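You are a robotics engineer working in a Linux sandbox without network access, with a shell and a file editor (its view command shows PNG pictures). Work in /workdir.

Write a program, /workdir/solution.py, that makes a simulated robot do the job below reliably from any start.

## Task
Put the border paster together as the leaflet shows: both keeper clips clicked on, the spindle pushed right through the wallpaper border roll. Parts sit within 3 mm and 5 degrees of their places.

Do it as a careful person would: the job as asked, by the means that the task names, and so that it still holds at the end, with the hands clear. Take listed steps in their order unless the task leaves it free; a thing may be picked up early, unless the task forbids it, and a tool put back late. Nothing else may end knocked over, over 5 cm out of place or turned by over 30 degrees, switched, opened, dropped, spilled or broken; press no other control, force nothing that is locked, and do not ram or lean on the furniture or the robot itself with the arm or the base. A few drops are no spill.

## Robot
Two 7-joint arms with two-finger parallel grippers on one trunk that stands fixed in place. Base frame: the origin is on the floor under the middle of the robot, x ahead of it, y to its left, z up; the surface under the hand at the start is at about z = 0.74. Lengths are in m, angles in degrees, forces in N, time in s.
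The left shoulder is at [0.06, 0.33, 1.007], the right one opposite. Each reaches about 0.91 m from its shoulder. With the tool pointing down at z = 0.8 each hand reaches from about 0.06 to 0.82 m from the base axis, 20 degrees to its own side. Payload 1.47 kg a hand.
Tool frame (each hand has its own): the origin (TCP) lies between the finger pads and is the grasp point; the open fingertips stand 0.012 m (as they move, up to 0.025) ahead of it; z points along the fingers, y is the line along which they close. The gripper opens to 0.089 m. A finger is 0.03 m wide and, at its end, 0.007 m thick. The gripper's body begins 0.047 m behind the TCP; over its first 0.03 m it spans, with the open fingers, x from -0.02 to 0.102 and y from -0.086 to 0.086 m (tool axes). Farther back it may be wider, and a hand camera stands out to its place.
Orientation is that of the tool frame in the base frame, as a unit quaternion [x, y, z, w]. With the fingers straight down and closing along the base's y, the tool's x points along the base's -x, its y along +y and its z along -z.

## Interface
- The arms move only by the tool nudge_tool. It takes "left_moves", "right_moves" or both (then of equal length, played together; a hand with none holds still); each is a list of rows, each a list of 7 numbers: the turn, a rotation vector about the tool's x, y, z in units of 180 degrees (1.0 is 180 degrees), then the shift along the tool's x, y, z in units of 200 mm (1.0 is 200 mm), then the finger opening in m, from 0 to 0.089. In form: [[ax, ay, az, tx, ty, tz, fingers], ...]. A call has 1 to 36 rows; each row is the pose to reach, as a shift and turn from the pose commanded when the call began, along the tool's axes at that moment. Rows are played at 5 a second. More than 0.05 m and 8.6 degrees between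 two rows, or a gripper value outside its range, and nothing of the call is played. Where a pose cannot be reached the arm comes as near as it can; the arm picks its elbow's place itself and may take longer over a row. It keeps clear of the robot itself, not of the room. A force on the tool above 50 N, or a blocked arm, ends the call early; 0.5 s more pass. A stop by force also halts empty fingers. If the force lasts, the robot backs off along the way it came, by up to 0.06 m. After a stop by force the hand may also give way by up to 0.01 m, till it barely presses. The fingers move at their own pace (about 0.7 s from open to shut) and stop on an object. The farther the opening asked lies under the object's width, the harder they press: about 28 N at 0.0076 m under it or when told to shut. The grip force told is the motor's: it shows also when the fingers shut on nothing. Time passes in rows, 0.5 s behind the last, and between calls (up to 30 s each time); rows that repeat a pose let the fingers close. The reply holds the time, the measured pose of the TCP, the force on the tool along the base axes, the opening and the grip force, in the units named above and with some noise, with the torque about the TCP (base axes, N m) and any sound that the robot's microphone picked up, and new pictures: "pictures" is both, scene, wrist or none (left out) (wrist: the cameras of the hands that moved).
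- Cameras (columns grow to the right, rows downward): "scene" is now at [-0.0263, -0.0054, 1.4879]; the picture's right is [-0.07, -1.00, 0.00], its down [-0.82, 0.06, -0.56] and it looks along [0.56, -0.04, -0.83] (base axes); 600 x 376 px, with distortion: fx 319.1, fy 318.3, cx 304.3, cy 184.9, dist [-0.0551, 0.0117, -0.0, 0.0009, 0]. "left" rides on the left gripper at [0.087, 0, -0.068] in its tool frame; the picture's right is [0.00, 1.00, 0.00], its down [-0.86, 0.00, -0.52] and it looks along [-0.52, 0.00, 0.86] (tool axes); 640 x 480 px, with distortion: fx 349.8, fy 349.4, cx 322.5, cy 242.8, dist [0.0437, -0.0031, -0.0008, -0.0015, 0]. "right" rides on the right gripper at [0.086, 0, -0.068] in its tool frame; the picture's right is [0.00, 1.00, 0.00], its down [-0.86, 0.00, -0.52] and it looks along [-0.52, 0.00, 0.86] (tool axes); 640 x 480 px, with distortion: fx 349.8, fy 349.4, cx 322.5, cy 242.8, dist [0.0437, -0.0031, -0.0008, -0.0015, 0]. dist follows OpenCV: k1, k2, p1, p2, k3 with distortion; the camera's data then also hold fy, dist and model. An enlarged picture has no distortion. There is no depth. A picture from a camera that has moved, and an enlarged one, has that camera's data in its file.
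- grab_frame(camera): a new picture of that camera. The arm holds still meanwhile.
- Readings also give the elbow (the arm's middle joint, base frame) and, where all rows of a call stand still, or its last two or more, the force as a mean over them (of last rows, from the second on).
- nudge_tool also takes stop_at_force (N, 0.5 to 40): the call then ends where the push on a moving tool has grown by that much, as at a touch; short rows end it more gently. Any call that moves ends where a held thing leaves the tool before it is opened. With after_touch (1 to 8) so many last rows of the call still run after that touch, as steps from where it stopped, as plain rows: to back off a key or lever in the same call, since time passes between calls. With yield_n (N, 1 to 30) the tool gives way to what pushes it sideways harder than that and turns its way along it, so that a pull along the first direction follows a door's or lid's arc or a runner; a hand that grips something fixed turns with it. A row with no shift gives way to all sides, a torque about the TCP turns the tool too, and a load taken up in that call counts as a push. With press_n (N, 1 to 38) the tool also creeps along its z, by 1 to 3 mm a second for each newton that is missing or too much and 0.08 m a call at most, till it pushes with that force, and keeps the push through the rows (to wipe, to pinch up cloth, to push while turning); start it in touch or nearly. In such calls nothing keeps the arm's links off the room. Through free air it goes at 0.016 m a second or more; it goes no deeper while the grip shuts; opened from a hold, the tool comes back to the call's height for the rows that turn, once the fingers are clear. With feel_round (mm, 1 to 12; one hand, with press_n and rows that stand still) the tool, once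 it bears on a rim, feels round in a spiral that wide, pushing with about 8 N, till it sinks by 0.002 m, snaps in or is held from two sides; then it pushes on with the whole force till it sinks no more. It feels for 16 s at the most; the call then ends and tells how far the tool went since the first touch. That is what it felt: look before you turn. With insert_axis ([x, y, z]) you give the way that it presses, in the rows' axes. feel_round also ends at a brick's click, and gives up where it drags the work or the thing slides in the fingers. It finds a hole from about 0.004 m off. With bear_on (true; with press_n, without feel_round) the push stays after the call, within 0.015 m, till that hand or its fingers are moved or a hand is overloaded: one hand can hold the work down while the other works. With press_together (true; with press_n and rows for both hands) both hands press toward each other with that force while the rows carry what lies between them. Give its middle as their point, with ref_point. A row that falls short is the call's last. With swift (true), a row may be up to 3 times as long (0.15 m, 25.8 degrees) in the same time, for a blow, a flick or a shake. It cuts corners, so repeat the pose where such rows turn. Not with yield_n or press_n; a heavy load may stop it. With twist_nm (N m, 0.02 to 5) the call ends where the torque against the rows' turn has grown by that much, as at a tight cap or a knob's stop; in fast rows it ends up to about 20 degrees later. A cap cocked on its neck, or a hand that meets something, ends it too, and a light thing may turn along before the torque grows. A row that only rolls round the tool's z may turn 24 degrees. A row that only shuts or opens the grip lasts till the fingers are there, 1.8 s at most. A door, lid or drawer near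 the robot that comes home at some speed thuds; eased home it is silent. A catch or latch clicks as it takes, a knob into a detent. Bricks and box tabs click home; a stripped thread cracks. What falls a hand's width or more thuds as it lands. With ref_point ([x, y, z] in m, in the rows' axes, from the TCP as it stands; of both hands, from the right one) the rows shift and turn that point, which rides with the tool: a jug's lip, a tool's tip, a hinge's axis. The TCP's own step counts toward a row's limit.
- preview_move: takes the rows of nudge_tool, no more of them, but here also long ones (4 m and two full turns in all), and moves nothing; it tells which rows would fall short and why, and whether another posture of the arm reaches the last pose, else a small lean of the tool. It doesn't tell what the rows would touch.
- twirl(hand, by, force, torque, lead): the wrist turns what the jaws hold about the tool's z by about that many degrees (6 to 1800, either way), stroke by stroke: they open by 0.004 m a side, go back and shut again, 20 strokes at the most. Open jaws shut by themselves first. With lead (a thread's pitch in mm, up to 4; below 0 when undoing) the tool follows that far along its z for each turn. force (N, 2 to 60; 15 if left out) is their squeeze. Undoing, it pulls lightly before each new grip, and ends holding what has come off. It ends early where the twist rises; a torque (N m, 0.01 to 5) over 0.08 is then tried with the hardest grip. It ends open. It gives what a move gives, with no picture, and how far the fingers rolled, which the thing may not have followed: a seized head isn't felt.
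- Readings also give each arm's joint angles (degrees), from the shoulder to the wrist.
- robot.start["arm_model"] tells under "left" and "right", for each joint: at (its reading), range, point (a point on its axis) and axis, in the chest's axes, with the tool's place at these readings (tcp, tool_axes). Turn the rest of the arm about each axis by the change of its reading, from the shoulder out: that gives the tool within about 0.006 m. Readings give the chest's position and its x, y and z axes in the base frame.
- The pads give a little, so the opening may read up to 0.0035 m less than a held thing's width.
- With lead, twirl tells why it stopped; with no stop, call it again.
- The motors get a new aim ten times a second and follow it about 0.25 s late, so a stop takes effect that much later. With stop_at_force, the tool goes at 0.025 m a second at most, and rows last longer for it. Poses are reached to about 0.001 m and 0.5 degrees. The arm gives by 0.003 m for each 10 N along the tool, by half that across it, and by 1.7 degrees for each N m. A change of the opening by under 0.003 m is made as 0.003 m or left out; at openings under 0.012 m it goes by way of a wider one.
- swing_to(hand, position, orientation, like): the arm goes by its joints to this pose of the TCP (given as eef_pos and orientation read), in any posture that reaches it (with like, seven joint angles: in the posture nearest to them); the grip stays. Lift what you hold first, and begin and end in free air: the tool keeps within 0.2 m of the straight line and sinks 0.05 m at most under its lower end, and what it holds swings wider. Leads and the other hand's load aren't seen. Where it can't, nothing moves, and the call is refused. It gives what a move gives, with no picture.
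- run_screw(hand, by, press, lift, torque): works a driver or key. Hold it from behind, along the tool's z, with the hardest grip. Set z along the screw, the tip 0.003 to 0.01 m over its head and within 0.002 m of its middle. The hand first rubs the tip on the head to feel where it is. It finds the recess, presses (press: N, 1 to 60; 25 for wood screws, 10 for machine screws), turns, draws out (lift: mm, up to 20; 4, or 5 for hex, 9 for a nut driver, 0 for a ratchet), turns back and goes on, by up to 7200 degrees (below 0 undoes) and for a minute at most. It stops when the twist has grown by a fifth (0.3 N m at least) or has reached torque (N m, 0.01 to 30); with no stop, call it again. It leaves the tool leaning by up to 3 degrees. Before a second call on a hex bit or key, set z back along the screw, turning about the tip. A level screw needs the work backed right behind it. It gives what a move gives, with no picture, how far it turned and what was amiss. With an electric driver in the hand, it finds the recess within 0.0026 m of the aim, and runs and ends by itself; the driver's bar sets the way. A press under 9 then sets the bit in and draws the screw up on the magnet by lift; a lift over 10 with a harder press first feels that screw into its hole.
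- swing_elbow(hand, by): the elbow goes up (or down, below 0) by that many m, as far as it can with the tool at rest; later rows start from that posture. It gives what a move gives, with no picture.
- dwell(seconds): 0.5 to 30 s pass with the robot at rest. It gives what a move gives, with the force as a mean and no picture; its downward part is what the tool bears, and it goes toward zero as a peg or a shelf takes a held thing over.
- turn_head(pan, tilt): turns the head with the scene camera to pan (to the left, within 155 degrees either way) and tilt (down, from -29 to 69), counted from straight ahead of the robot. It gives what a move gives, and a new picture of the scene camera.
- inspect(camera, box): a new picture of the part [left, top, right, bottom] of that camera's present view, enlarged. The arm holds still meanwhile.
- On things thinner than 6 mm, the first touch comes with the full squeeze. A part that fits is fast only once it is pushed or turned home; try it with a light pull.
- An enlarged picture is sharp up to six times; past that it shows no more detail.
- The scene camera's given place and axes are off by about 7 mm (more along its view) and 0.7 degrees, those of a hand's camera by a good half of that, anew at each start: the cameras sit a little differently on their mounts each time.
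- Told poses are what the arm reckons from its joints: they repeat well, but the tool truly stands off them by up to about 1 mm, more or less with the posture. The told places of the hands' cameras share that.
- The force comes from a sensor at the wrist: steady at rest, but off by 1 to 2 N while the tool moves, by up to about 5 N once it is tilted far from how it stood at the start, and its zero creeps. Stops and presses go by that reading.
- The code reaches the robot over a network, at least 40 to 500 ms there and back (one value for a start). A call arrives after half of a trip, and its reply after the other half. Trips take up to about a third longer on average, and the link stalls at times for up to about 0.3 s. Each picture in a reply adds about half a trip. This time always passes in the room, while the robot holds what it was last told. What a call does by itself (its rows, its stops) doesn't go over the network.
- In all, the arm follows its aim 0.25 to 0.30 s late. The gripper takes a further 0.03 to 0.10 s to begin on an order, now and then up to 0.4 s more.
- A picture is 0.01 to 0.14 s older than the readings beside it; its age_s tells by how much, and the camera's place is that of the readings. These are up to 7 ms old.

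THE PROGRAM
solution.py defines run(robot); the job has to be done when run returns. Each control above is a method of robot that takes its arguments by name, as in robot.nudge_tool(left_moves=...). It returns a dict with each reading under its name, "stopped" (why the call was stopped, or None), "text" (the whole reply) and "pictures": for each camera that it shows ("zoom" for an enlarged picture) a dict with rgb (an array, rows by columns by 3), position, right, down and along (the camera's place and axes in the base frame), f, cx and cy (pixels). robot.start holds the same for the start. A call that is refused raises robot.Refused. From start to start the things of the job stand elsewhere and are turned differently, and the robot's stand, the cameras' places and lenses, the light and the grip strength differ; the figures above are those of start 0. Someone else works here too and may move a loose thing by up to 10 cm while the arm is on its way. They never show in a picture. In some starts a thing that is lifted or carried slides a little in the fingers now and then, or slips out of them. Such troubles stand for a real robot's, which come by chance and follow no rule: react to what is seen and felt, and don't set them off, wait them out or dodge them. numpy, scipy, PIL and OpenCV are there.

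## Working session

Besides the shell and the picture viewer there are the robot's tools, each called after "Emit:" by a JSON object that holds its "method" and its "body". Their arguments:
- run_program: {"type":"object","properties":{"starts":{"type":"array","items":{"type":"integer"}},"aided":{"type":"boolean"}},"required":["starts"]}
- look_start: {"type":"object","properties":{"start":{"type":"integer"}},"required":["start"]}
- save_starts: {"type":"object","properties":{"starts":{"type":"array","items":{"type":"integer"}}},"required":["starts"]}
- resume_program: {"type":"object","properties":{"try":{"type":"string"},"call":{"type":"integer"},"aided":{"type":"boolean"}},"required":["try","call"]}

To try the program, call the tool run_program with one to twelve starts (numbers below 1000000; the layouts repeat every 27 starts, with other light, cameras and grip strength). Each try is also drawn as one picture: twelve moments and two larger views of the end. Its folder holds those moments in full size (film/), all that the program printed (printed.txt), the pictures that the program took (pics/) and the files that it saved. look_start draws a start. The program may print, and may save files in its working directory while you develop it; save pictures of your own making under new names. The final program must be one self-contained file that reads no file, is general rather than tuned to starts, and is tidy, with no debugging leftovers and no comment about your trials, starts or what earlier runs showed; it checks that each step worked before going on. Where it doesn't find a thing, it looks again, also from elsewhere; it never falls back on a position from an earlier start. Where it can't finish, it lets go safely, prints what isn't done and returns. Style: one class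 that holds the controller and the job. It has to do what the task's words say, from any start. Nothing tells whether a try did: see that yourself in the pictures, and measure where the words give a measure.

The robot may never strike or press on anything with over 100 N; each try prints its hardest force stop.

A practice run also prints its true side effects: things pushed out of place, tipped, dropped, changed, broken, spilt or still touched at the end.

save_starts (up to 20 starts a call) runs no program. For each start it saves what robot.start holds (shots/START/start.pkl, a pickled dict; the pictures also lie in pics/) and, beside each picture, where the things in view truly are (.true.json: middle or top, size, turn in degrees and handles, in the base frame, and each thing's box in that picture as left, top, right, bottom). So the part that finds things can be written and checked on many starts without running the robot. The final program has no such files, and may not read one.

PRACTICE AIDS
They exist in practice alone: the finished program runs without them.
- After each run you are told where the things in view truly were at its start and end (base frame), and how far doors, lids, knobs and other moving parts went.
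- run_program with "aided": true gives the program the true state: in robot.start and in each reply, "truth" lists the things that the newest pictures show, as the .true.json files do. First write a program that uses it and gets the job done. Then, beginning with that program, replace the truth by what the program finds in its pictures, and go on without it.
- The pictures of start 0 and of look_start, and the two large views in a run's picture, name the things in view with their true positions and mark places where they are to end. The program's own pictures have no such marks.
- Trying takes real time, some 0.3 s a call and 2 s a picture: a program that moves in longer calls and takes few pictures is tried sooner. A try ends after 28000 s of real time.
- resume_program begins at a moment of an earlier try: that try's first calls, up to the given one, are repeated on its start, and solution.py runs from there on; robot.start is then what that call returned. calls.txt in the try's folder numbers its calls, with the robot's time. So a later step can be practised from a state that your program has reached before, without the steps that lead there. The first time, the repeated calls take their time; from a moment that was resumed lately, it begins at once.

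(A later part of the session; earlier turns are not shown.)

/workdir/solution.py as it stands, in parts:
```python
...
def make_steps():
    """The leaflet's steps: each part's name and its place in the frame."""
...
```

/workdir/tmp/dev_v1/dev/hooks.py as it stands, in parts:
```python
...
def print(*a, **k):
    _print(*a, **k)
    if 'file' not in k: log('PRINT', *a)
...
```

Emit:
{"method": "run_program", "body": {"starts": [282,285,321,276,270,278]}}

```text
start 282: the program ran to its end; ended at 685 s after 356 calls; force stops 0; side effects: none; picture: runs/045_start282/film.png
truly, at the start (base frame, m): paster frame middle [0.455, 0.099, 0.791], turned 78.0 degrees; paste trough middle [0.324, -0.086, 0.756], turned -2.0 degrees; white bearing block middle [0.421, -0.109, 0.752], turned -165.0 degrees; blue bearing block middle [0.422, -0.262, 0.757], turned -116.0 degrees; white bearing block middle [0.348, -0.26, 0.752], turned 2.0 degrees; blue bearing block middle [0.298, 0.077, 0.757], turned 2.0 degrees; ribbed paste roller middle [0.329, 0.349, 0.772], turned -96.0 degrees; press roller middle [0.399, 0.342, 0.772], turned -96.0 degrees; guide rod middle [0.459, 0.336, 0.772], turned -96.0 degrees; roll spindle middle [0.518, 0.323, 0.772], turned -96.0 degrees; wiper bar middle [0.551, -0.16, 0.75], turned -108.0 degrees; wallpaper border roll middle [0.44, -0.361, 0.766], turned -13.0 degrees; keeper clip middle [0.321, -0.194, 0.746], turned -28.0 degrees; keeper clip middle [0.266, -0.292, 0.746], turned -95.0 degrees; roller rest middle [0.424, 0.34, 0.758], turned -96.0 degrees; leaflet middle [0.744, 0.04, 0.873], turned -80.0 degrees
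truly, at the end (base frame, m): paster frame middle [0.423, 0.06, 0.791], turned 118.0 degrees; paste trough middle [0.454, 0.075, 0.764], turned 118.0 degrees; blue bearing block middle [0.417, 0.144, 0.817], turned 118.0 degrees; ribbed paste roller middle [0.454, 0.074, 0.792], turned -62.0 degrees; press roller middle [0.454, 0.074, 0.826], turned -62.0 degrees; guide rod middle [0.41, 0.051, 0.8], turned -62.0 degrees; roll spindle middle [0.36, 0.034, 0.784], turned 118.0 degrees; wiper bar middle [0.497, 0.097, 0.796], turned -62.0 degrees; wallpaper border roll middle [0.363, 0.028, 0.785], turned 118.0 degrees; keeper clip middle [0.49, 0.007, 0.84], turned -62.0 degrees; keeper clip middle [0.418, 0.145, 0.84], turned 118.0 degrees; green mailer left wall top middle [0.336, -0.605, 0.741], turned to -0.0 degrees (shut 90.0, open 0.0); green mailer left inner wall middle [0.336, -0.576, 0.741], turned to -0.0 degrees (shut 90.0, open 0.0); green mailer left outer wall middle [0.336, -0.635, 0.741], turned to -0.0 degrees (shut 90.0, open 0.0); green mailer left back ear middle [0.407, -0.645, 0.741], turned to 0.0 degrees (shut 90.0, open 0.0); green mailer left front ear middle [0.265, -0.645, 0.741], turned to -0.0 degrees (shut 90.0, open 0.0)
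truly, parts that move: green mailer left wall top turns from 90 (shut) to 0 (open) degrees: -0 at the start, -0 to -0 on the way, -0 at the end; green mailer left inner wall turns from 90 (shut) to 0 (open) degrees: -0 at the start, -0 to -0 on the way, -0 at the end; green mailer left lid wing turns from 90 (shut) to 0 (open) degrees: 0 at the start, 0 to 0 on the way, 0 at the end; green mailer left outer wall turns from 90 (shut) to 0 (open) degrees: -0 at the start, -0 to -0 on the way, -0 at the end; green mailer left back ear turns from 90 (shut) to 0 (open) degrees: 0 at the start, 0 to 0 on the way, 0 at the end; green mailer left front ear turns from 90 (shut) to 0 (open) degrees: -0 at the start, -0 to -0 on the way, -0 at the end
The paster is put together.

start 285: the program ran to its end; ended at 802 s after 417 calls; force stops 0; side effects: none; picture: runs/045_start285/film.png
truly, at the start (base frame, m): paster frame middle [0.482, 0.022, 0.791], turned 90.0 degrees; paste trough middle [0.442, -0.185, 0.756], turned -109.0 degrees; white bearing block middle [0.584, -0.167, 0.752], turned 40.0 degrees; blue bearing block middle [0.581, -0.24, 0.757], turned -139.0 degrees; white bearing block middle [0.294, -0.038, 0.752], turned -92.0 degrees; blue bearing block middle [0.493, -0.328, 0.757], turned 137.0 degrees; ribbed paste roller middle [0.297, 0.233, 0.762], turned -89.0 degrees; press roller middle [0.408, 0.237, 0.772], turned -90.0 degrees; guide rod middle [0.441, 0.233, 0.753], turned 10.0 degrees; roll spindle middle [0.528, 0.23, 0.772], turned -90.0 degrees; wiper bar middle [0.285, -0.367, 0.75], turned -100.0 degrees; wallpaper border roll middle [0.494, -0.47, 0.766], turned 167.0 degrees; keeper clip middle [0.333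, -0.192, 0.746], turned -55.0 degrees; keeper clip middle [0.406, -0.324, 0.746], turned -94.0 degrees; roller rest middle [0.433, 0.237, 0.758], turned -90.0 degrees
truly, at the end (base frame, m): paster frame middle [0.477, -0.011, 0.791], turned 130.0 degrees; paste trough middle [0.505, 0.011, 0.764], turned -50.0 degrees; white bearing block middle [0.454, 0.071, 0.788], turned 130.0 degrees; blue bearing block middle [0.554, -0.049, 0.817], turned -50.0 degrees; white bearing block middle [0.554, -0.049, 0.788], turned -50.0 degrees; blue bearing block middle [0.454, 0.071, 0.817], turned 130.0 degrees; ribbed paste roller middle [0.504, 0.01, 0.792], turned -50.0 degrees; press roller middle [0.504, 0.01, 0.826], turned -50.0 degrees; guide rod middle [0.465, -0.02, 0.8], turned 130.0 degrees; roll spindle middle [0.421, -0.049, 0.784], turned 130.0 degrees; wiper bar middle [0.541, 0.041, 0.796], turned -50.0 degrees; wallpaper border roll middle [0.426, -0.055, 0.785], turned -50.0 degrees; keeper clip middle [0.454, 0.072, 0.84], turned 130.0 degrees; keeper clip middle [0.554, -0.048, 0.84], turned -50.0 degrees; yellow tester pot middle [0.445, -0.56, 0.755], turned -60.0 degrees; green mailer left inner wall middle [0.386, -0.676, 0.741], turned to -0.0 degrees (shut 90.0, open 0.0)
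truly, parts that move: green mailer left inner wall turns from 90 (shut) to 0 (open) degrees: -0 at the start, -0 to -0 on the way, -0 at the end
Setback: the blue block 2 slipped out of the fingers.
The paster is put together.

start 321: the program ran to its end; ended at 926 s after 496 calls; force stops 0; side effects: none; picture: runs/045_start321/film.png
truly, at the start (base frame, m): paster frame middle [0.686, 0.009, 0.791], turned 91.0 degrees; paste trough middle [0.636, -0.225, 0.756], turned 179.0 degrees; white bearing block middle [0.521, -0.082, 0.752], turned -72.0 degrees; blue bearing block middle [0.507, 0.052, 0.757], turned 118.0 degrees; white bearing block middle [0.534, -0.165, 0.752], turned -52.0 degrees; blue bearing block middle [0.492, -0.006, 0.757], turned -151.0 degrees; ribbed paste roller middle [0.584, 0.286, 0.772], turned -109.0 degrees; press roller middle [0.65, 0.263, 0.772], turned -109.0 degrees; guide rod middle [0.845, 0.119, 0.747], turned 93.0 degrees; roll spindle middle [0.761, 0.218, 0.772], turned -109.0 degrees; wiper bar middle [0.827, -0.282, 0.75], turned -92.0 degrees; wallpaper border roll middle [0.799, -0.438, 0.766], turned 160.0 degrees; keeper clip middle [0.682, -0.384, 0.746], turned -15.0 degrees; keeper clip middle [0.652, -0.481, 0.746], turned 44.0 degrees; roller rest middle [0.673, 0.255, 0.758], turned -109.0 degrees
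truly, at the end (base frame, m): paster frame middle [0.659, -0.052, 0.791], turned 108.0 degrees; paste trough middle [0.693, -0.042, 0.764], turned -72.0 degrees; blue bearing block middle [0.716, -0.116, 0.817], turned 108.0 degrees; white bearing block middle [0.668, 0.033, 0.788], turned 108.0 degrees; blue bearing block middle [0.668, 0.033, 0.817], turned -72.0 degrees; ribbed paste roller middle [0.692, -0.042, 0.792], turned -72.0 degrees; press roller middle [0.692, -0.043, 0.826], turned -72.0 degrees; guide rod middle [0.644, -0.058, 0.8], turned -72.0 degrees; roll spindle middle [0.592, -0.067, 0.784], turned 108.0 degrees; wiper bar middle [0.738, -0.027, 0.796], turned -72.0 degrees; wallpaper border roll middle [0.594, -0.073, 0.785], turned 108.0 degrees; keeper clip middle [0.716, -0.115, 0.84], turned -72.0 degrees; keeper clip middle [0.667, 0.033, 0.84], turned 108.0 degrees; green mailer left front ear middle [0.515, -0.745, 0.741], turned to -0.0 degrees (shut 90.0, open 0.0); green mailer left inner wall middle [0.586, -0.676, 0.741], turned to -0.0 degrees (shut 90.0, open 0.0); green mailer left wall top middle [0.586, -0.705, 0.741], turned to -0.0 degrees (shut 90.0, open 0.0)
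truly, parts that move: green mailer left inner wall turns from 90 (shut) to 0 (open) degrees: -0 at the start, -0 to -0 on the way, -0 at the end; green mailer left front ear turns from 90 (shut) to 0 (open) degrees: -0 at the start, -0 to -0 on the way, -0 at the end; green mailer left lid wing turns from 90 (shut) to 0 (open) degrees: 0 at the start, 0 to 0 on the way, 0 at the end; green mailer left wall top turns from 90 (shut) to 0 (open) degrees: -0 at the start, -0 to -0 on the way, -0 at the end
Setback: the rod slipped out of the fingers.
The paster is put together.

start 276: the program ran to its end; ended at 940 s after 415 calls; force stops 0; side effects: none; picture: runs/045_start276/film.png
truly, at the start (base frame, m): paster frame middle [0.732, -0.006, 0.791], turned -95.0 degrees; paste trough middle [0.702, -0.23, 0.756], turned -90.0 degrees; white bearing block middle [0.614, -0.375, 0.752], turned -80.0 degrees; blue bearing block middle [0.495, -0.03, 0.757], turned -15.0 degrees; white bearing block middle [0.562, -0.066, 0.752], turned 53.0 degrees; blue bearing block middle [0.827, -0.251, 0.757], turned -77.0 degrees; ribbed paste roller middle [0.525, 0.245, 0.772], turned -86.0 degrees; press roller middle [0.595, 0.25, 0.772], turned -86.0 degrees; guide rod middle [0.686, 0.279, 0.753], turned -1.0 degrees; roll spindle middle [0.715, 0.251, 0.772], turned -86.0 degrees; wiper bar middle [0.763, -0.231, 0.75], turned -92.0 degrees; wallpaper border roll middle [0.743, -0.423, 0.766], turned -50.0 degrees; keeper clip middle [0.591, -0.24, 0.746], turned -41.0 degrees; keeper clip middle [0.528, -0.331, 0.746], turned -116.0 degrees; green mailer left front ear middle [0.515, -0.745, 0.741], turned to -0.0 degrees (shut 90.0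, open 0.0); green mailer left inner wall middle [0.586, -0.676, 0.741], turned to -0.0 degrees (shut 90.0, open 0.0)
truly, at the end (base frame, m): paster frame middle [0.718, -0.014, 0.791], turned -108.0 degrees; paste trough middle [0.685, -0.003, 0.764], turned 72.0 degrees; blue bearing block middle [0.71, 0.071, 0.817], turned 72.0 degrees; blue bearing block middle [0.661, -0.077, 0.817], turned -108.0 degrees; ribbed paste roller middle [0.685, -0.004, 0.792], turned -108.0 degrees; press roller middle [0.685, -0.004, 0.826], turned -108.0 degrees; guide rod middle [0.733, -0.019, 0.8], turned -108.0 degrees; roll spindle middle [0.781, -0.041, 0.784], turned -108.0 degrees; wiper bar middle [0.639, 0.011, 0.796], turned 72.0 degrees; wallpaper border roll middle [0.783, -0.036, 0.785], turned 71.0 degrees; keeper clip middle [0.661, -0.077, 0.84], turned 71.0 degrees; keeper clip middle [0.71, 0.071, 0.84], turned 72.0 degrees; green mailer left front ear middle [0.515, -0.745, 0.741], turned to -0.0 degrees (shut 90.0, open 0.0); green mailer left inner wall middle [0.586, -0.676, 0.741], turned to -0.0 degrees (shut 90.0, open 0.0); green mailer left wall top middle [0.586, -0.705, 0.741], turned to -0.0 degrees (shut 90.0, open 0.0); green mailer left outer wall middle [0.586, -0.735, 0.741], turned to -0.0 degrees (shut 90.0, open 0.0)
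truly, parts that move: green mailer left front ear turns from 90 (shut) to 0 (open) degrees: -0 at the start, -0 to -0 on the way, -0 at the end; green mailer left inner wall turns from 90 (shut) to 0 (open) degrees: -0 at the start, -0 to -0 on the way, -0 at the end; green mailer left wall top turns from 90 (shut) to 0 (open) degrees: -0 at the start, -0 to -0 on the way, -0 at the end; green mailer left outer wall turns from 90 (shut) to 0 (open) degrees: -0 at the start, -0 to -0 on the way, -0 at the end
Setback: the fingers missed the white block 2.
The paster is put together.

start 270: the program ran to its end; ended at 774 s after 414 calls; force stops 0; side effects: none; picture: runs/045_start270/film.png
truly, at the start (base frame, m): paster frame middle [0.479, -0.029, 0.791], turned -90.0 degrees; paste trough middle [0.508, -0.27, 0.756], turned 106.0 degrees; white bearing block middle [0.605, -0.265, 0.752], turned -82.0 degrees; blue bearing block middle [0.499, -0.167, 0.757], turned -81.0 degrees; white bearing block middle [0.696, -0.265, 0.752], turned 118.0 degrees; blue bearing block middle [0.39, -0.359, 0.757], turned 50.0 degrees; ribbed paste roller middle [0.31, 0.046, 0.762], turned -81.0 degrees; press roller middle [0.427, 0.252, 0.772], turned -78.0 degrees; guide rod middle [0.588, 0.287, 0.75], turned 26.0 degrees; roll spindle middle [0.546, 0.269, 0.772], turned -78.0 degrees; wiper bar middle [0.312, -0.15, 0.75], turned 73.0 degrees; wallpaper border roll middle [0.593, -0.464, 0.766], turned -18.0 degrees; keeper clip middle [0.322, -0.306, 0.746], turned 105.0 degrees; keeper clip middle [0.45, -0.431, 0.746], turned -107.0 degrees; roller rest middle [0.452, 0.257, 0.758], turned -78.0 degrees; leaflet middle [0.758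, 0.011, 0.873], turned -85.0 degrees
truly, at the end (base frame, m): paster frame middle [0.479, -0.029, 0.791], turned -90.0 degrees; paste trough middle [0.444, -0.03, 0.764], turned -90.0 degrees; blue bearing block middle [0.445, -0.108, 0.817], turned -89.0 degrees; white bearing block middle [0.445, -0.108, 0.788], turned -90.0 degrees; blue bearing block middle [0.444, 0.049, 0.817], turned 90.0 degrees; ribbed paste roller middle [0.445, -0.03, 0.792], turned 90.0 degrees; press roller middle [0.444, -0.029, 0.826], turned 91.0 degrees; guide rod middle [0.494, -0.031, 0.8], turned -90.0 degrees; roll spindle middle [0.547, -0.036, 0.784], turned -90.0 degrees; wiper bar middle [0.396, -0.03, 0.796], turned -90.0 degrees; wallpaper border roll middle [0.548, -0.029, 0.785], turned 90.0 degrees; keeper clip middle [0.444, -0.108, 0.84], turned 90.0 degrees; keeper clip middle [0.444, 0.048, 0.84], turned 90.0 degrees; yellow tester pot middle [0.445, -0.56, 0.755], turned -60.0 degrees; green mailer left inner wall middle [0.386, -0.676, 0.741], turned to -0.0 degrees (shut 90.0, open 0.0); green mailer left wall top middle [0.386, -0.705, 0.741], turned to -0.0 degrees (shut 90.0, open 0.0)
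truly, parts that move: green mailer left inner wall turns from 90 (shut) to 0 (open) degrees: -0 at the start, -0 to -0 on the way, -0 at the end; green mailer left wall top turns from 90 (shut) to 0 (open) degrees: -0 at the start, -0 to -0 on the way, -0 at the end
Setback: the blue block 1 slipped out of the fingers.
Setback: the wiper was gripped amiss.
The paster is put together.

start 278: the program ran to its end; ended at 866 s after 451 calls; force stops 0; side effects: none; picture: runs/045_start278/film.png
truly, at the start (base frame, m): paster frame middle [0.475, 0.03, 0.791], turned -90.0 degrees; paste trough middle [0.369, -0.143, 0.756], turned 99.0 degrees; white bearing block middle [0.295, -0.094, 0.752], turned 124.0 degrees; blue bearing block middle [0.306, 0.093, 0.757], turned 119.0 degrees; white bearing block middle [0.32, -0.281, 0.752], turned 38.0 degrees; blue bearing block middle [0.317, -0.339, 0.757], turned 79.0 degrees; ribbed paste roller middle [0.292, 0.276, 0.772], turned -85.0 degrees; press roller middle [0.362, 0.283, 0.772], turned -85.0 degrees; guide rod middle [0.56, 0.26, 0.747], turned 102.0 degrees; roll spindle middle [0.482, 0.287, 0.772], turned -85.0 degrees; wiper bar middle [0.605, -0.199, 0.75], turned 136.0 degrees; wallpaper border roll middle [0.516, -0.379, 0.766], turned -68.0 degrees; keeper clip middle [0.287, -0.211, 0.746], turned -155.0 degrees; keeper clip middle [0.381, -0.319, 0.746], turned -34.0 degrees; roller rest middle [0.387, 0.285, 0.758], turned -85.0 degrees; leaflet middle [0.809, -0.002, 0.873], turned -90.0 degrees
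truly, at the end (base frame, m): paster frame middle [0.474, 0.03, 0.791], turned -91.0 degrees; paste trough middle [0.438, 0.031, 0.764], turned -91.0 degrees; white bearing block middle [0.439, 0.109, 0.788], turned -90.0 degrees; blue bearing block middle [0.44, 0.109, 0.817], turned -91.0 degrees; blue bearing block middle [0.438, -0.047, 0.817], turned 89.0 degrees; ribbed paste roller middle [0.439, 0.03, 0.792], turned 90.0 degrees; press roller middle [0.439, 0.032, 0.826], turned 89.0 degrees; guide rod middle [0.489, 0.03, 0.8], turned -91.0 degrees; roll spindle middle [0.542, 0.023, 0.784], turned -91.0 degrees; wiper bar middle [0.391, 0.032, 0.796], turned -91.0 degrees; wallpaper border roll middle [0.541, 0.029, 0.785], turned 90.0 degrees; keeper clip middle [0.438, -0.047, 0.84], turned 89.0 degrees; keeper clip middle [0.44, 0.109, 0.84], turned 89.0 degrees; green mailer left inner wall middle [0.386, -0.626, 0.741], turned to -0.0 degrees (shut 90.0, open 0.0); green mailer left wall top middle [0.386, -0.655, 0.741], turned to -0.0 degrees (shut 90.0, open 0.0); yellow tester pot middle [0.445, -0.51, 0.755], turned -60.0 degrees
truly, parts that move: green mailer left inner wall turns from 90 (shut) to 0 (open) degrees: -0 at the start, -0 to -0 on the way, -0 at the end; green mailer left wall top turns from 90 (shut) to 0 (open) degrees: -0 at the start, -0 to -0 on the way, -0 at the end
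Setback: the fingers missed the clip 2.
Setback: the wiper slipped out of the fingers.
The paster is put together.
```

```bash
cd /workdir; ls runs/045_start282 runs/045_start282/film
```

```text
runs/045_start282:
calls.txt
film
film.png
pics
printed.txt
solution.py

runs/045_start282/film:
00_0s.png
01_19s.png
02_53s.png
03_77s.png
04_131s.png
05_169s.png
06_233s.png
07_290s.png
08_361s.png
09_449s.png
10_557s.png
11_685s.png
```

View /workdir/runs/045_start282/film.png

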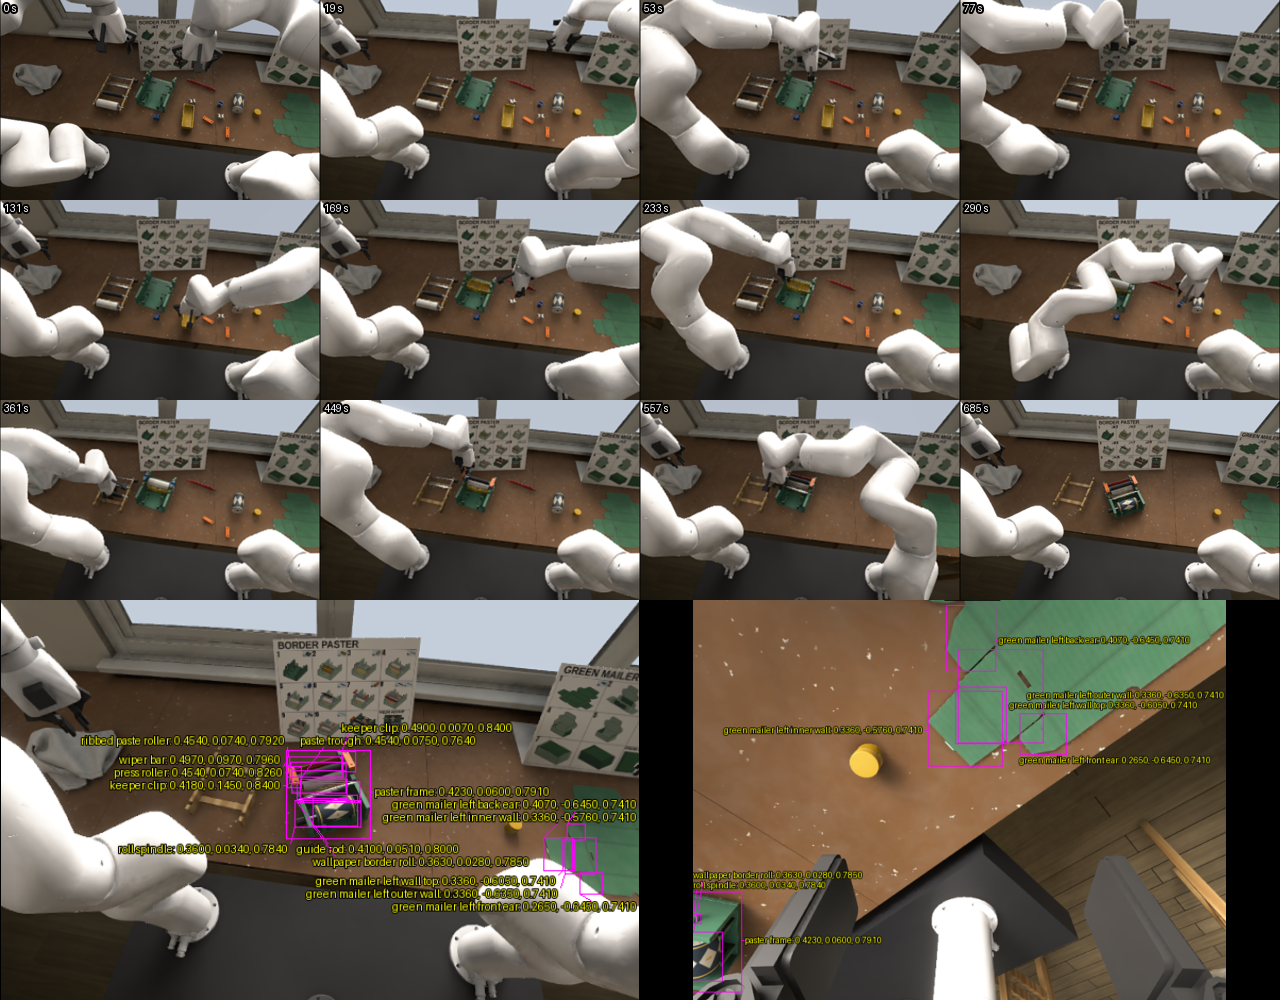

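Emit:
{"method": "run_program", "body": {"starts": [275,279,281,286,290,291]}}

```text
start 275: the program ran to its end; ended at 770 s after 370 calls; force stops 0; side effects: none; picture: runs/046_start275/film.png
truly, at the start (base frame, m): paster frame middle [0.426, 0.078, 0.791], turned 15.0 degrees; paste trough middle [0.484, -0.143, 0.756], turned 84.0 degrees; white bearing block middle [0.287, 0.204, 0.752], turned -7.0 degrees; blue bearing block middle [0.295, -0.159, 0.757], turned 163.0 degrees; white bearing block middle [0.288, 0.007, 0.752], turned 173.0 degrees; blue bearing block middle [0.352, -0.196, 0.757], turned -149.0 degrees; ribbed paste roller middle [0.358, 0.409, 0.772], turned -108.0 degrees; press roller middle [0.425, 0.388, 0.772], turned -108.0 degrees; guide rod middle [0.508, 0.356, 0.753], turned 26.0 degrees; roll spindle middle [0.537, 0.344, 0.772], turned -108.0 degrees; wiper bar middle [0.587, -0.15, 0.75], turned -121.0 degrees; wallpaper border roll middle [0.475, -0.358, 0.766], turned 77.0 degrees; keeper clip middle [0.359, -0.131, 0.746], turned -44.0 degrees; keeper clip middle [0.386, -0.282, 0.746], turned 177.0 degrees; roller rest middle [0.449, 0.38, 0.758], turned -108.0 degrees
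truly, at the end (base frame, m): paster frame middle [0.419, 0.062, 0.791], turned 28.0 degrees; paste trough middle [0.435, 0.031, 0.764], turned 28.0 degrees; white bearing block middle [0.367, -0.005, 0.788], turned -152.0 degrees; blue bearing block middle [0.366, -0.005, 0.817], turned -152.0 degrees; white bearing block middle [0.505, 0.068, 0.788], turned -152.0 degrees; blue bearing block middle [0.504, 0.068, 0.817], turned -152.0 degrees; ribbed paste roller middle [0.435, 0.031, 0.792], turned -152.0 degrees; press roller middle [0.435, 0.031, 0.826], turned -152.0 degrees; guide rod middle [0.412, 0.077, 0.8], turned 28.0 degrees; roll spindle middle [0.393, 0.125, 0.784], turned 28.0 degrees; wiper bar middle [0.457, -0.011, 0.796], turned 28.0 degrees; wallpaper border roll middle [0.388, 0.123, 0.785], turned 28.0 degrees; keeper clip middle [0.505, 0.068, 0.84], turned -152.0 degrees; keeper clip middle [0.367, -0.005, 0.84], turned 28.0 degrees; green mailer left wall top middle [0.386, -0.605, 0.741], turned to -0.0 degrees (shut 90.0, open 0.0); green mailer left inner wall middle [0.386, -0.576, 0.741], turned to -0.0 degrees (shut 90.0, open 0.0)
truly, parts that move: green mailer left wall top turns from 90 (shut) to 0 (open) degrees: -0 at the start, -0 to -0 on the way, -0 at the end; green mailer left inner wall turns from 90 (shut) to 0 (open) degrees: -0 at the start, -0 to -0 on the way, -0 at the end
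The paster is put together.

start 279: the program ran to its end; ended at 693 s after 363 calls; force stops 0; side effects: none; picture: runs/046_start279/film.png
truly, at the start (base frame, m): paster frame middle [0.417, -0.001, 0.791], turned 89.0 degrees; paste trough middle [0.368, -0.175, 0.756], turned 35.0 degrees; white bearing block middle [0.343, -0.363, 0.752], turned -58.0 degrees; blue bearing block middle [0.255, 0.114, 0.757], turned -72.0 degrees; white bearing block middle [0.575, -0.273, 0.752], turned 161.0 degrees; blue bearing block middle [0.359, -0.313, 0.757], turned 106.0 degrees; ribbed paste roller middle [0.334, 0.281, 0.772], turned -105.0 degrees; press roller middle [0.401, 0.263, 0.772], turned -105.0 degrees; guide rod middle [0.26, 0.234, 0.747], turned -86.0 degrees; roll spindle middle [0.516, 0.226, 0.772], turned -105.0 degrees; wiper bar middle [0.567, -0.145, 0.75], turned 92.0 degrees; wallpaper border roll middle [0.564, -0.408, 0.766], turned -61.0 degrees; keeper clip middle [0.258, -0.256, 0.746], turned 9.0 degrees; keeper clip middle [0.256, -0.405, 0.746], turned 150.0 degrees; roller rest middle [0.426, 0.257, 0.758], turned -105.0 degrees; leaflet middle [0.722, -0.043, 0.873], turned -88.0 degrees
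truly, at the end (base frame, m): paster frame middle [0.397, -0.029, 0.791], turned 115.0 degrees; paste trough middle [0.429, -0.015, 0.764], turned 115.0 degrees; white bearing block middle [0.396, 0.057, 0.788], turned -65.0 degrees; blue bearing block middle [0.461, -0.085, 0.817], turned -65.0 degrees; white bearing block middle [0.461, -0.085, 0.788], turned -65.0 degrees; blue bearing block middle [0.396, 0.056, 0.817], turned 115.0 degrees; ribbed paste roller middle [0.429, -0.015, 0.792], turned -65.0 degrees; press roller middle [0.429, -0.015, 0.826], turned -65.0 degrees; guide rod middle [0.382, -0.035, 0.8], turned -65.0 degrees; roll spindle middle [0.333, -0.052, 0.784], turned 115.0 degrees; wiper bar middle [0.472, 0.005, 0.796], turned 115.0 degrees; wallpaper border roll middle [0.336, -0.058, 0.785], turned 115.0 degrees; keeper clip middle [0.462, -0.085, 0.84], turned 115.0 degrees; keeper clip middle [0.396, 0.056, 0.84], turned -65.0 degrees; green mailer left inner wall middle [0.336, -0.626, 0.741], turned to -0.0 degrees (shut 90.0, open 0.0); yellow tester pot middle [0.395, -0.51, 0.755], turned -60.0 degrees
truly, parts that move: green mailer left inner wall turns from 90 (shut) to 0 (open) degrees: -0 at the start, -0 to -0 on the way, -0 at the end; green mailer left lid wing turns from 90 (shut) to 0 (open) degrees: 0 at the start, 0 to 0 on the way, 0 at the end
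The paster is put together.

start 281: the program ran to its end; ended at 713 s after 399 calls; force stops 0; side effects: none; picture: runs/046_start281/film.png
truly, at the start (base frame, m): paster frame middle [0.452, -0.019, 0.791], turned -1.0 degrees; paste trough middle [0.486, -0.248, 0.756], turned -101.0 degrees; white bearing block middle [0.302, -0.064, 0.752], turned -21.0 degrees; blue bearing block middle [0.619, -0.25, 0.757], turned 45.0 degrees; white bearing block middle [0.361, -0.221, 0.752], turned 138.0 degrees; blue bearing block middle [0.435, -0.476, 0.757], turned 147.0 degrees; ribbed paste roller middle [0.417, 0.22, 0.772], turned -68.0 degrees; press roller middle [0.482, 0.247, 0.772], turned -68.0 degrees; guide rod middle [0.538, 0.269, 0.772], turned -68.0 degrees; roll spindle middle [0.596, 0.285, 0.772], turned -68.0 degrees; wiper bar middle [0.595, -0.085, 0.75], turned 93.0 degrees; wallpaper border roll middle [0.534, -0.393, 0.766], turned -39.0 degrees; keeper clip middle [0.29, -0.219, 0.746], turned -34.0 degrees; keeper clip middle [0.363, -0.357, 0.746], turned -110.0 degrees; roller rest middle [0.505, 0.256, 0.758], turned -68.0 degrees; leaflet middle [0.765, -0.046, 0.873], turned -89.0 degrees
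truly, at the end (base frame, m): paster frame middle [0.437, -0.066, 0.791], turned 40.0 degrees; paste trough middle [0.459, -0.094, 0.764], turned -140.0 degrees; white bearing block middle [0.519, -0.044, 0.788], turned 40.0 degrees; blue bearing block middle [0.399, -0.143, 0.817], turned 40.0 degrees; white bearing block middle [0.399, -0.143, 0.788], turned 40.0 degrees; blue bearing block middle [0.519, -0.043, 0.817], turned 40.0 degrees; ribbed paste roller middle [0.458, -0.094, 0.792], turned -141.0 degrees; press roller middle [0.458, -0.094, 0.826], turned -141.0 degrees; guide rod middle [0.426, -0.055, 0.8], turned -140.0 degrees; roll spindle middle [0.398, -0.01, 0.784], turned 40.0 degrees; wiper bar middle [0.489, -0.131, 0.796], turned 40.0 degrees; wallpaper border roll middle [0.394, -0.013, 0.785], turned 40.0 degrees; keeper clip middle [0.399, -0.143, 0.84], turned -140.0 degrees; keeper clip middle [0.519, -0.043, 0.84], turned -140.0 degrees; yellow tester pot middle [0.445, -0.56, 0.755], turned -60.0 degrees; green mailer left inner wall middle [0.386, -0.676, 0.741], turned to -0.0 degrees (shut 90.0, open 0.0)
truly, parts that move: green mailer left inner wall turns from 90 (shut) to 0 (open) degrees: -0 at the start, -0 to -0 on the way, -0 at the end
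The paster is put together.

start 286: the program ran to its end; ended at 812 s after 429 calls; force stops 0; side effects: none; picture: runs/046_start286/film.png
truly, at the start (base frame, m): paster frame middle [0.527, 0.089, 0.791], turned 102.0 degrees; paste trough middle [0.582, -0.111, 0.756], turned -98.0 degrees; white bearing block middle [0.383, -0.316, 0.752], turned 91.0 degrees; blue bearing block middle [0.426, -0.272, 0.757], turned 178.0 degrees; white bearing block middle [0.401, -0.04, 0.752], turned 93.0 degrees; blue bearing block middle [0.32, 0.11, 0.757], turned 68.0 degrees; ribbed paste roller middle [0.382, 0.319, 0.772], turned -73.0 degrees; press roller middle [0.449, 0.339, 0.772], turned -73.0 degrees; guide rod middle [0.552, 0.396, 0.751], turned 39.0 degrees; roll spindle middle [0.566, 0.367, 0.772], turned -73.0 degrees; wiper bar middle [0.751, -0.152, 0.75], turned 21.0 degrees; wallpaper border roll middle [0.495, -0.331, 0.766], turned 76.0 degrees; keeper clip middle [0.347, -0.215, 0.746], turned 30.0 degrees; keeper clip middle [0.528, -0.248, 0.746], turned -91.0 degrees; roller rest middle [0.473, 0.346, 0.758], turned -73.0 degrees; leaflet middle [0.768, 0.161, 0.873], turned -92.0 degrees
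truly, at the end (base frame, m): paster frame middle [0.512, 0.057, 0.791], turned 127.0 degrees; paste trough middle [0.541, 0.078, 0.764], turned -53.0 degrees; white bearing block middle [0.493, 0.14, 0.788], turned 127.0 degrees; blue bearing block middle [0.492, 0.14, 0.817], turned 127.0 degrees; white bearing block middle [0.587, 0.016, 0.788], turned -53.0 degrees; blue bearing block middle [0.587, 0.016, 0.817], turned 127.0 degrees; ribbed paste roller middle [0.541, 0.077, 0.792], turned -53.0 degrees; press roller middle [0.54, 0.077, 0.826], turned -53.0 degrees; guide rod middle [0.5, 0.047, 0.8], turned 127.0 degrees; roll spindle middle [0.454, 0.021, 0.784], turned 127.0 degrees; wiper bar middle [0.579, 0.106, 0.796], turned 127.0 degrees; wallpaper border roll middle [0.459, 0.017, 0.785], turned 127.0 degrees; keeper clip middle [0.588, 0.016, 0.84], turned -52.0 degrees; keeper clip middle [0.493, 0.14, 0.84], turned 127.0 degrees; green mailer left wall top middle [0.386, -0.605, 0.741], turned to -0.0 degrees (shut 90.0, open 0.0); green mailer left inner wall middle [0.386, -0.576, 0.741], turned to -0.0 degrees (shut 90.0, open 0.0)
truly, parts that move: green mailer left wall top turns from 90 (shut) to 0 (open) degrees: -0 at the start, -0 to -0 on the way, -0 at the end; green mailer left inner wall turns from 90 (shut) to 0 (open) degrees: -0 at the start, -0 to -0 on the way, -0 at the end
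The paster is put together.

start 290: the program ran to its end; ended at 704 s after 387 calls; force stops 0; side effects: none; picture: runs/046_start290/film.png
truly, at the start (base frame, m): paster frame middle [0.413, 0.057, 0.791], turned 78.0 degrees; paste trough middle [0.471, -0.151, 0.756], turned -84.0 degrees; white bearing block middle [0.544, -0.116, 0.752], turned 63.0 degrees; blue bearing block middle [0.296, 0.2, 0.757], turned -107.0 degrees; white bearing block middle [0.326, -0.296, 0.752], turned 157.0 degrees; blue bearing block middle [0.39, -0.09, 0.757], turned -140.0 degrees; ribbed paste roller middle [0.318, 0.321, 0.762], turned 56.0 degrees; press roller middle [0.413, 0.33, 0.772], turned -84.0 degrees; guide rod middle [0.572, 0.342, 0.748], turned -128.0 degrees; roll spindle middle [0.533, 0.336, 0.772], turned -84.0 degrees; wiper bar middle [0.596, -0.286, 0.75], turned -84.0 degrees; wallpaper border roll middle [0.468, -0.338, 0.766], turned -133.0 degrees; keeper clip middle [0.383, -0.211, 0.746], turned 82.0 degrees; keeper clip middle [0.298, -0.356, 0.746], turned -133.0 degrees; roller rest middle [0.438, 0.333, 0.758], turned -84.0 degrees; leaflet middle [0.785, -0.001, 0.873], turned -96.0 degrees
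truly, at the end (base frame, m): paster frame middle [0.438, 0.038, 0.791], turned 106.0 degrees; paste trough middle [0.472, 0.047, 0.764], turned -74.0 degrees; white bearing block middle [0.492, -0.028, 0.788], turned 106.0 degrees; blue bearing block middle [0.492, -0.028, 0.817], turned -74.0 degrees; white bearing block middle [0.451, 0.122, 0.788], turned 106.0 degrees; blue bearing block middle [0.45, 0.122, 0.817], turned -74.0 degrees; ribbed paste roller middle [0.472, 0.046, 0.792], turned 105.0 degrees; press roller middle [0.471, 0.046, 0.826], turned -74.0 degrees; guide rod middle [0.423, 0.033, 0.8], turned -74.0 degrees; roll spindle middle [0.37, 0.027, 0.784], turned 106.0 degrees; wiper bar middle [0.518, 0.059, 0.796], turned -74.0 degrees; wallpaper border roll middle [0.373, 0.021, 0.785], turned -75.0 degrees; keeper clip middle [0.492, -0.028, 0.84], turned 106.0 degrees; keeper clip middle [0.45, 0.123, 0.84], turned -74.0 degrees; green mailer left wall top middle [0.386, -0.605, 0.741], turned to -0.0 degrees (shut 90.0, open 0.0); green mailer left inner wall middle [0.386, -0.576, 0.741], turned to -0.0 degrees (shut 90.0, open 0.0)
truly, parts that move: green mailer left wall top turns from 90 (shut) to 0 (open) degrees: -0 at the start, -0 to -0 on the way, -0 at the end; green mailer left inner wall turns from 90 (shut) to 0 (open) degrees: -0 at the start, -0 to -0 on the way, -0 at the end
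The paster is put together.

start 291: the program ran to its end; ended at 674 s after 375 calls; force stops 0; side effects: none; picture: runs/046_start291/film.png
truly, at the start (base frame, m): paster frame middle [0.514, -0.09, 0.791], turned 98.0 degrees; paste trough middle [0.383, -0.533, 0.756], turned 109.0 degrees; white bearing block middle [0.477, -0.233, 0.752], turned 175.0 degrees; blue bearing block middle [0.609, 0.058, 0.757], turned -118.0 degrees; white bearing block middle [0.421, -0.299, 0.752], turned -139.0 degrees; blue bearing block middle [0.444, -0.42, 0.757], turned 2.0 degrees; ribbed paste roller middle [0.357, 0.196, 0.772], turned -78.0 degrees; press roller middle [0.425, 0.211, 0.772], turned -78.0 degrees; guide rod middle [0.567, 0.191, 0.75], turned 160.0 degrees; roll spindle middle [0.544, 0.23, 0.772], turned -78.0 degrees; wiper bar middle [0.645, -0.321, 0.75], turned -75.0 degrees; wallpaper border roll middle [0.558, -0.455, 0.766], turned 94.0 degrees; keeper clip middle [0.503, -0.293, 0.746], turned -117.0 degrees; keeper clip middle [0.48, -0.49, 0.746], turned 34.0 degrees; roller rest middle [0.45, 0.216, 0.758], turned -78.0 degrees; leaflet middle [0.791, -0.079, 0.873], turned -90.0 degrees
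truly, at the end (base frame, m): paster frame middle [0.544, -0.102, 0.791], turned 125.0 degrees; paste trough middle [0.573, -0.082, 0.764], turned 125.0 degrees; white bearing block middle [0.528, -0.018, 0.788], turned 125.0 degrees; blue bearing block middle [0.527, -0.018, 0.817], turned -55.0 degrees; blue bearing block middle [0.617, -0.146, 0.817], turned -55.0 degrees; ribbed paste roller middle [0.573, -0.083, 0.792], turned -55.0 degrees; press roller middle [0.573, -0.083, 0.826], turned -55.0 degrees; guide rod middle [0.531, -0.112, 0.8], turned -55.0 degrees; roll spindle middle [0.484, -0.135, 0.784], turned 125.0 degrees; wiper bar middle [0.612, -0.055, 0.796], turned 125.0 degrees; wallpaper border roll middle [0.489, -0.14, 0.785], turned 125.0 degrees; keeper clip middle [0.527, -0.018, 0.84], turned 125.0 degrees; keeper clip middle [0.617, -0.145, 0.84], turned -55.0 degrees; yellow tester pot middle [0.495, -0.61, 0.755], turned -60.0 degrees; green mailer left inner wall middle [0.436, -0.726, 0.741], turned to -0.0 degrees (shut 90.0, open 0.0); green mailer left wall top middle [0.436, -0.755, 0.741], turned to -0.0 degrees (shut 90.0, open 0.0)
truly, parts that move: green mailer left inner wall turns from 90 (shut) to 0 (open) degrees: -0 at the start, -0 to -0 on the way, -0 at the end; green mailer left wall top turns from 90 (shut) to 0 (open) degrees: -0 at the start, -0 to -0 on the way, -0 at the end
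The paster is put together.
```

```bash
cd /workdir; md5sum solution.py dev/final_v4.py runs/045_start282/solution.py runs/046_start291/solution.py; grep -n "def make_steps" -A22 solution.py; grep -n "open(\|pickle\|import \|truth" solution.py
```

```text
c1130395e5ad83a2a54bad4efb7c9971  solution.py
c1130395e5ad83a2a54bad4efb7c9971  dev/final_v4.py
c1130395e5ad83a2a54bad4efb7c9971  runs/045_start282/solution.py
c1130395e5ad83a2a54bad4efb7c9971  runs/046_start291/solution.py
293:def make_steps():
294-    """The leaflet's steps: each part's name and its place in the frame."""
295-    def single(name, y, z, x=0.0):
296-        return [(name, shift(x * MM, y * MM, z * MM))]
297-
298-    def pair(name, z):
299-        return single(name, TOWER_Y, z, -WALL_X) + single(name, TOWER_Y, z, WALL_X)
300-
301-    return (single("trough", TOWER_Y, 24) + pair("white block", 47.7) + single("paste roller", TOWER_Y, 52)
302-            + pair("blue block", 76.6) + single("press roller", TOWER_Y, 85.7) + pair("clip", 100)
303-            + single("wiper", WIPER_Y, 55.8) + single("rod", ROD_Y, 60) + single("roll", ROLL_Y, 44)
304-            + single("spindle", ROLL_Y, HOLE_Z, 5.8))
305-
306-
307-# ---------------------------------------------------------------- pictures
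308-
309-SHARP, ROUGH = 4, 18
310-
311-
312-def make_view(picture, pose, doubt, tint):
313-    """A picture without distortion, its camera's pose, by how many pixels that may mislead, and the table's tint."""
314-    lens = np.array([[picture["f"], 0, picture["cx"]], [0, picture.get("fy", picture["f"]), picture["cy"]], [0, 0, 1]])
315-    rgb = np.ascontiguousarray(picture["rgb"])
10:import itertools
11:from types import SimpleNamespace
13:import cv2
14:import numpy as np
15:from scipy.optimize import least_squares
16:from scipy.spatial import ConvexHull, cKDTree
17:from scipy.spatial.transform import Rotation
```

View /workdir/runs/046_start291/film.png

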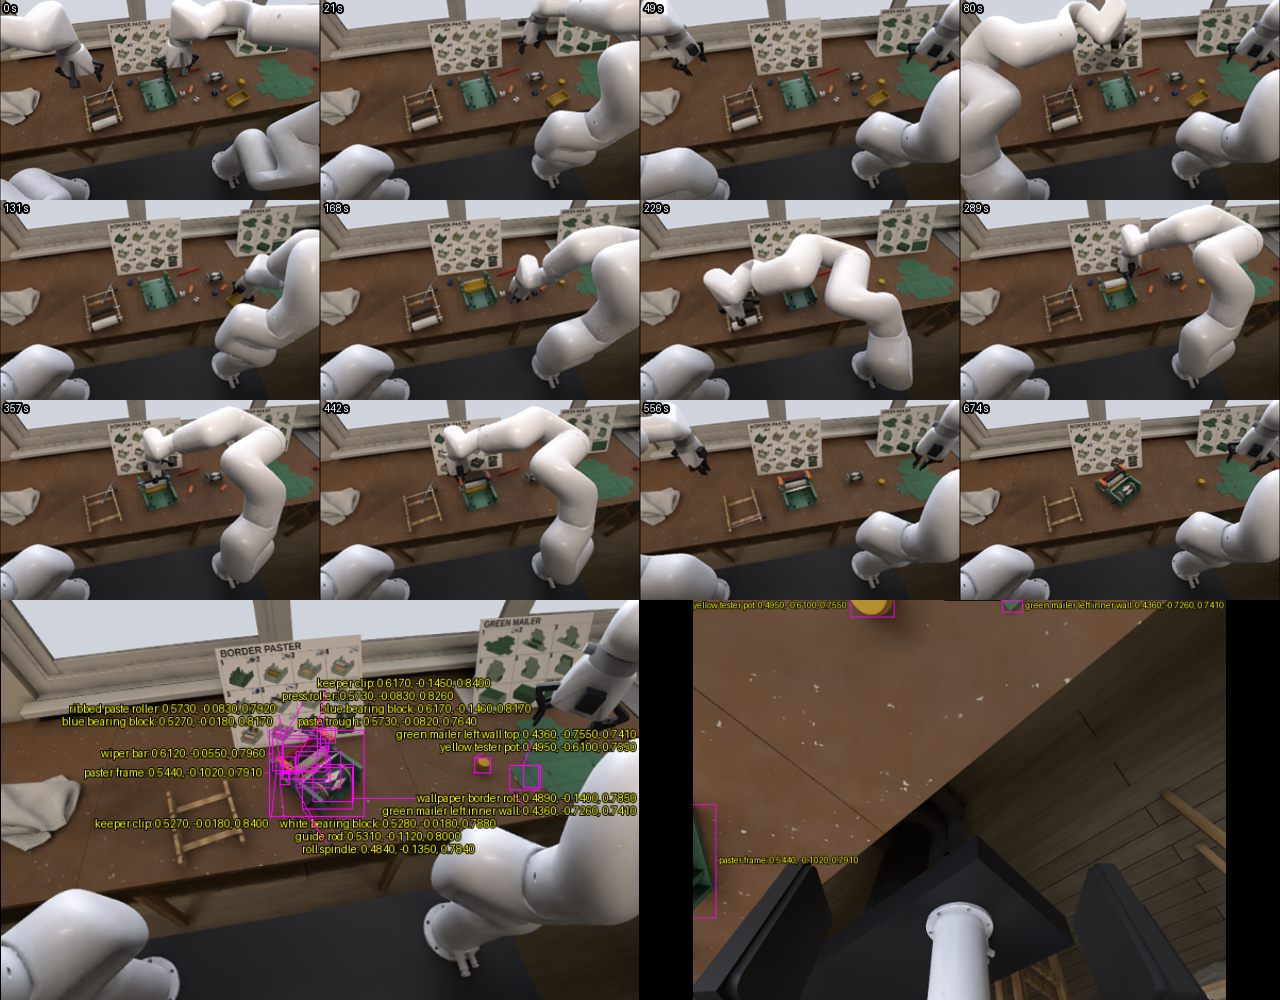

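```bash
cd /workdir; cat > tmp/meas.py <<'EOF'
import sys,numpy as np
sys.path.insert(0,'/workdir')
from solution import make_steps
N=dict(t='trough',w='white block',b='blue block',p='paste roller',q='press roller',r='rod',s='spindle',i='wiper',o='roll',c='clip')
D={282:"423 60 118|t 454 75 764 118,b 417 144 817 118,p 454 74 792 -62,q 454 74 826 -62,r 410 51 800 -62,s 360 34 784 118,i 497 97 796 -62,o 363 28 785 118,c 490 7 840 -62,c 418 145 840 118",
285:"477 -11 130|t 505 11 764 -50,w 454 71 788 130,b 554 -49 817 -50,w 554 -49 788 -50,b 454 71 817 130,p 504 10 792 -50,q 504 10 826 -50,r 465 -20 800 130,s 421 -49 784 130,i 541 41 796 -50,o 426 -55 785 -50,c 454 72 840 130,c 554 -48 840 -50",
321:"659 -52 108|t 693 -42 764 -72,b 716 -116 817 108,w 668 33 788 108,b 668 33 817 -72,p 692 -42 792 -72,q 692 -43 826 -72,r 644 -58 800 -72,s 592 -67 784 108,i 738 -27 796 -72,o 594 -73 785 108,c 716 -115 840 -72,c 667 33 840 108",
276:"718 -14 -108|t 685 -3 764 72,b 710 71 817 72,b 661 -77 817 -108,p 685 -4 792 -108,q 685 -4 826 -108,r 733 -19 800 -108,s 781 -41 784 -108,i 639 11 796 72,o 783 -36 785 71,c 661 -77 840 71,c 710 71 840 72",
270:"479 -29 -90|t 444 -30 764 -90,b 445 -108 817 -89,w 445 -108 788 -90,b 444 49 817 90,p 445 -30 792 90,q 444 -29 826 91,r 494 -31 800 -90,s 547 -36 784 -90,i 396 -30 796 -90,o 548 -29 785 90,c 444 -108 840 90,c 444 48 840 90",
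278:"474 30 -91|t 438 31 764 -91,w 439 109 788 -90,b 440 109 817 -91,b 438 -47 817 89,p 439 30 792 90,q 439 32 826 89,r 489 30 800 -91,s 542 23 784 -91,i 391 32 796 -91,o 541 29 785 90,c 438 -47 840 89,c 440 109 840 89",
275:"419 62 28|t 435 31 764 28,w 367 -5 788 -152,b 366 -5 817 -152,w 505 68 788 -152,b 504 68 817 -152,p 435 31 792 -152,q 435 31 826 -152,r 412 77 800 28,s 393 125 784 28,i 457 -11 796 28,o 388 123 785 28,c 505 68 840 -152,c 367 -5 840 28",
279:"397 -29 115|t 429 -15 764 115,w 396 57 788 -65,b 461 -85 817 -65,w 461 -85 788 -65,b 396 56 817 115,p 429 -15 792 -65,q 429 -15 826 -65,r 382 -35 800 -65,s 333 -52 784 115,i 472 5 796 115,o 336 -58 785 115,c 462 -85 840 115,c 396 56 840 -65",
281:"437 -66 40|t 459 -94 764 -140,w 519 -44 788 40,b 399 -143 817 40,w 399 -143 788 40,b 519 -43 817 40,p 458 -94 792 -141,q 458 -94 826 -141,r 426 -55 800 -140,s 398 -10 784 40,i 489 -131 796 40,o 394 -13 785 40,c 399 -143 840 -140,c 519 -43 840 -140",
286:"512 57 127|t 541 78 764 -53,w 493 140 788 127,b 492 140 817 127,w 587 16 788 -53,b 587 16 817 127,p 541 77 792 -53,q 540 77 826 -53,r 500 47 800 127,s 454 21 784 127,i 579 106 796 127,o 459 17 785 127,c 588 16 840 -52,c 493 140 840 127",
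290:"438 38 106|t 472 47 764 -74,w 492 -28 788 106,b 492 -28 817 -74,w 451 122 788 106,b 450 122 817 -74,p 472 46 792 105,q 471 46 826 -74,r 423 33 800 -74,s 370 27 784 106,i 518 59 796 -74,o 373 21 785 -75,c 492 -28 840 106,c 450 123 840 -74",
291:"544 -102 125|t 573 -82 764 125,w 528 -18 788 125,b 527 -18 817 -55,b 617 -146 817 -55,p 573 -83 792 -55,q 573 -83 826 -55,r 531 -112 800 -55,s 484 -135 784 125,i 612 -55 796 125,o 489 -140 785 125,c 527 -18 840 125,c 617 -145 840 -55"}
S=make_steps()
for n,s in D.items():
    f,parts=s.split('|'); fx,fy,fa=map(float,f.split()); a=np.radians(fa); R=np.array([[np.cos(a),np.sin(a)],[-np.sin(a),np.cos(a)]])
    out=[]
    for p in parts.split(','):
        k,*v=p.split(); x,y,z,t=map(float,v); loc=np.r_[R@[x-fx,y-fy],z-740]
        e=min(np.linalg.norm(loc-P[:3,3]*1000) for nm,P in S if nm==N[k]); out.append((round(e,1),N[k],abs((t-fa+90)%180-90)))
    print(n,len(out),'listed; worst',max(out)[:2],'mm; worst turn',max(o[2] for o in out))
EOF
python3 tmp/meas.py; for d in runs/045_* runs/046_*; do echo "$d: $(tr '\n' ' ' < $d/printed.txt)"; done
```

```text
282 10 listed; worst (np.float64(2.4), 'press roller') mm; worst turn 0.0
285 13 listed; worst (np.float64(1.5), 'roll') mm; worst turn 0.0
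321 12 listed; worst (np.float64(1.8), 'press roller') mm; worst turn 0.0
276 11 listed; worst (np.float64(1.4), 'roll') mm; worst turn 1.0
270 12 listed; worst (np.float64(2.3), 'rod') mm; worst turn 1.0
278 12 listed; worst (np.float64(1.6), 'white block') mm; worst turn 1.0
275 13 listed; worst (np.float64(1.7), 'roll') mm; worst turn 0.0
279 13 listed; worst (np.float64(1.2), 'roll') mm; worst turn 0.0
281 13 listed; worst (np.float64(2.0), 'wiper') mm; worst turn 1.0
286 13 listed; worst (np.float64(1.9), 'roll') mm; worst turn 1.0
290 13 listed; worst (np.float64(2.4), 'spindle') mm; worst turn 1.0
291 12 listed; worst (np.float64(1.6), 'spindle') mm; worst turn 0.0
runs/045_start270: Setback: the blue block 1 slipped out of the fingers. Setback: the wiper was gripped amiss. The paster is put together. 
runs/045_start276: Setback: the fingers missed the white block 2. The paster is put together. 
runs/045_start278: Setback: the fingers missed the clip 2. Setback: the wiper slipped out of the fingers. The paster is put together. 
runs/045_start282: The paster is put together. 
runs/045_start285: Setback: the blue block 2 slipped out of the fingers. The paster is put together. 
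runs/045_start321: Setback: the rod slipped out of the fingers. The paster is put together. 
runs/046_start275: The paster is put together. 
runs/046_start279: The paster is put together. 
runs/046_start281: The paster is put together. 
runs/046_start286: The paster is put together. 
runs/046_start290: The paster is put together. 
runs/046_start291: The paster is put together. 
```

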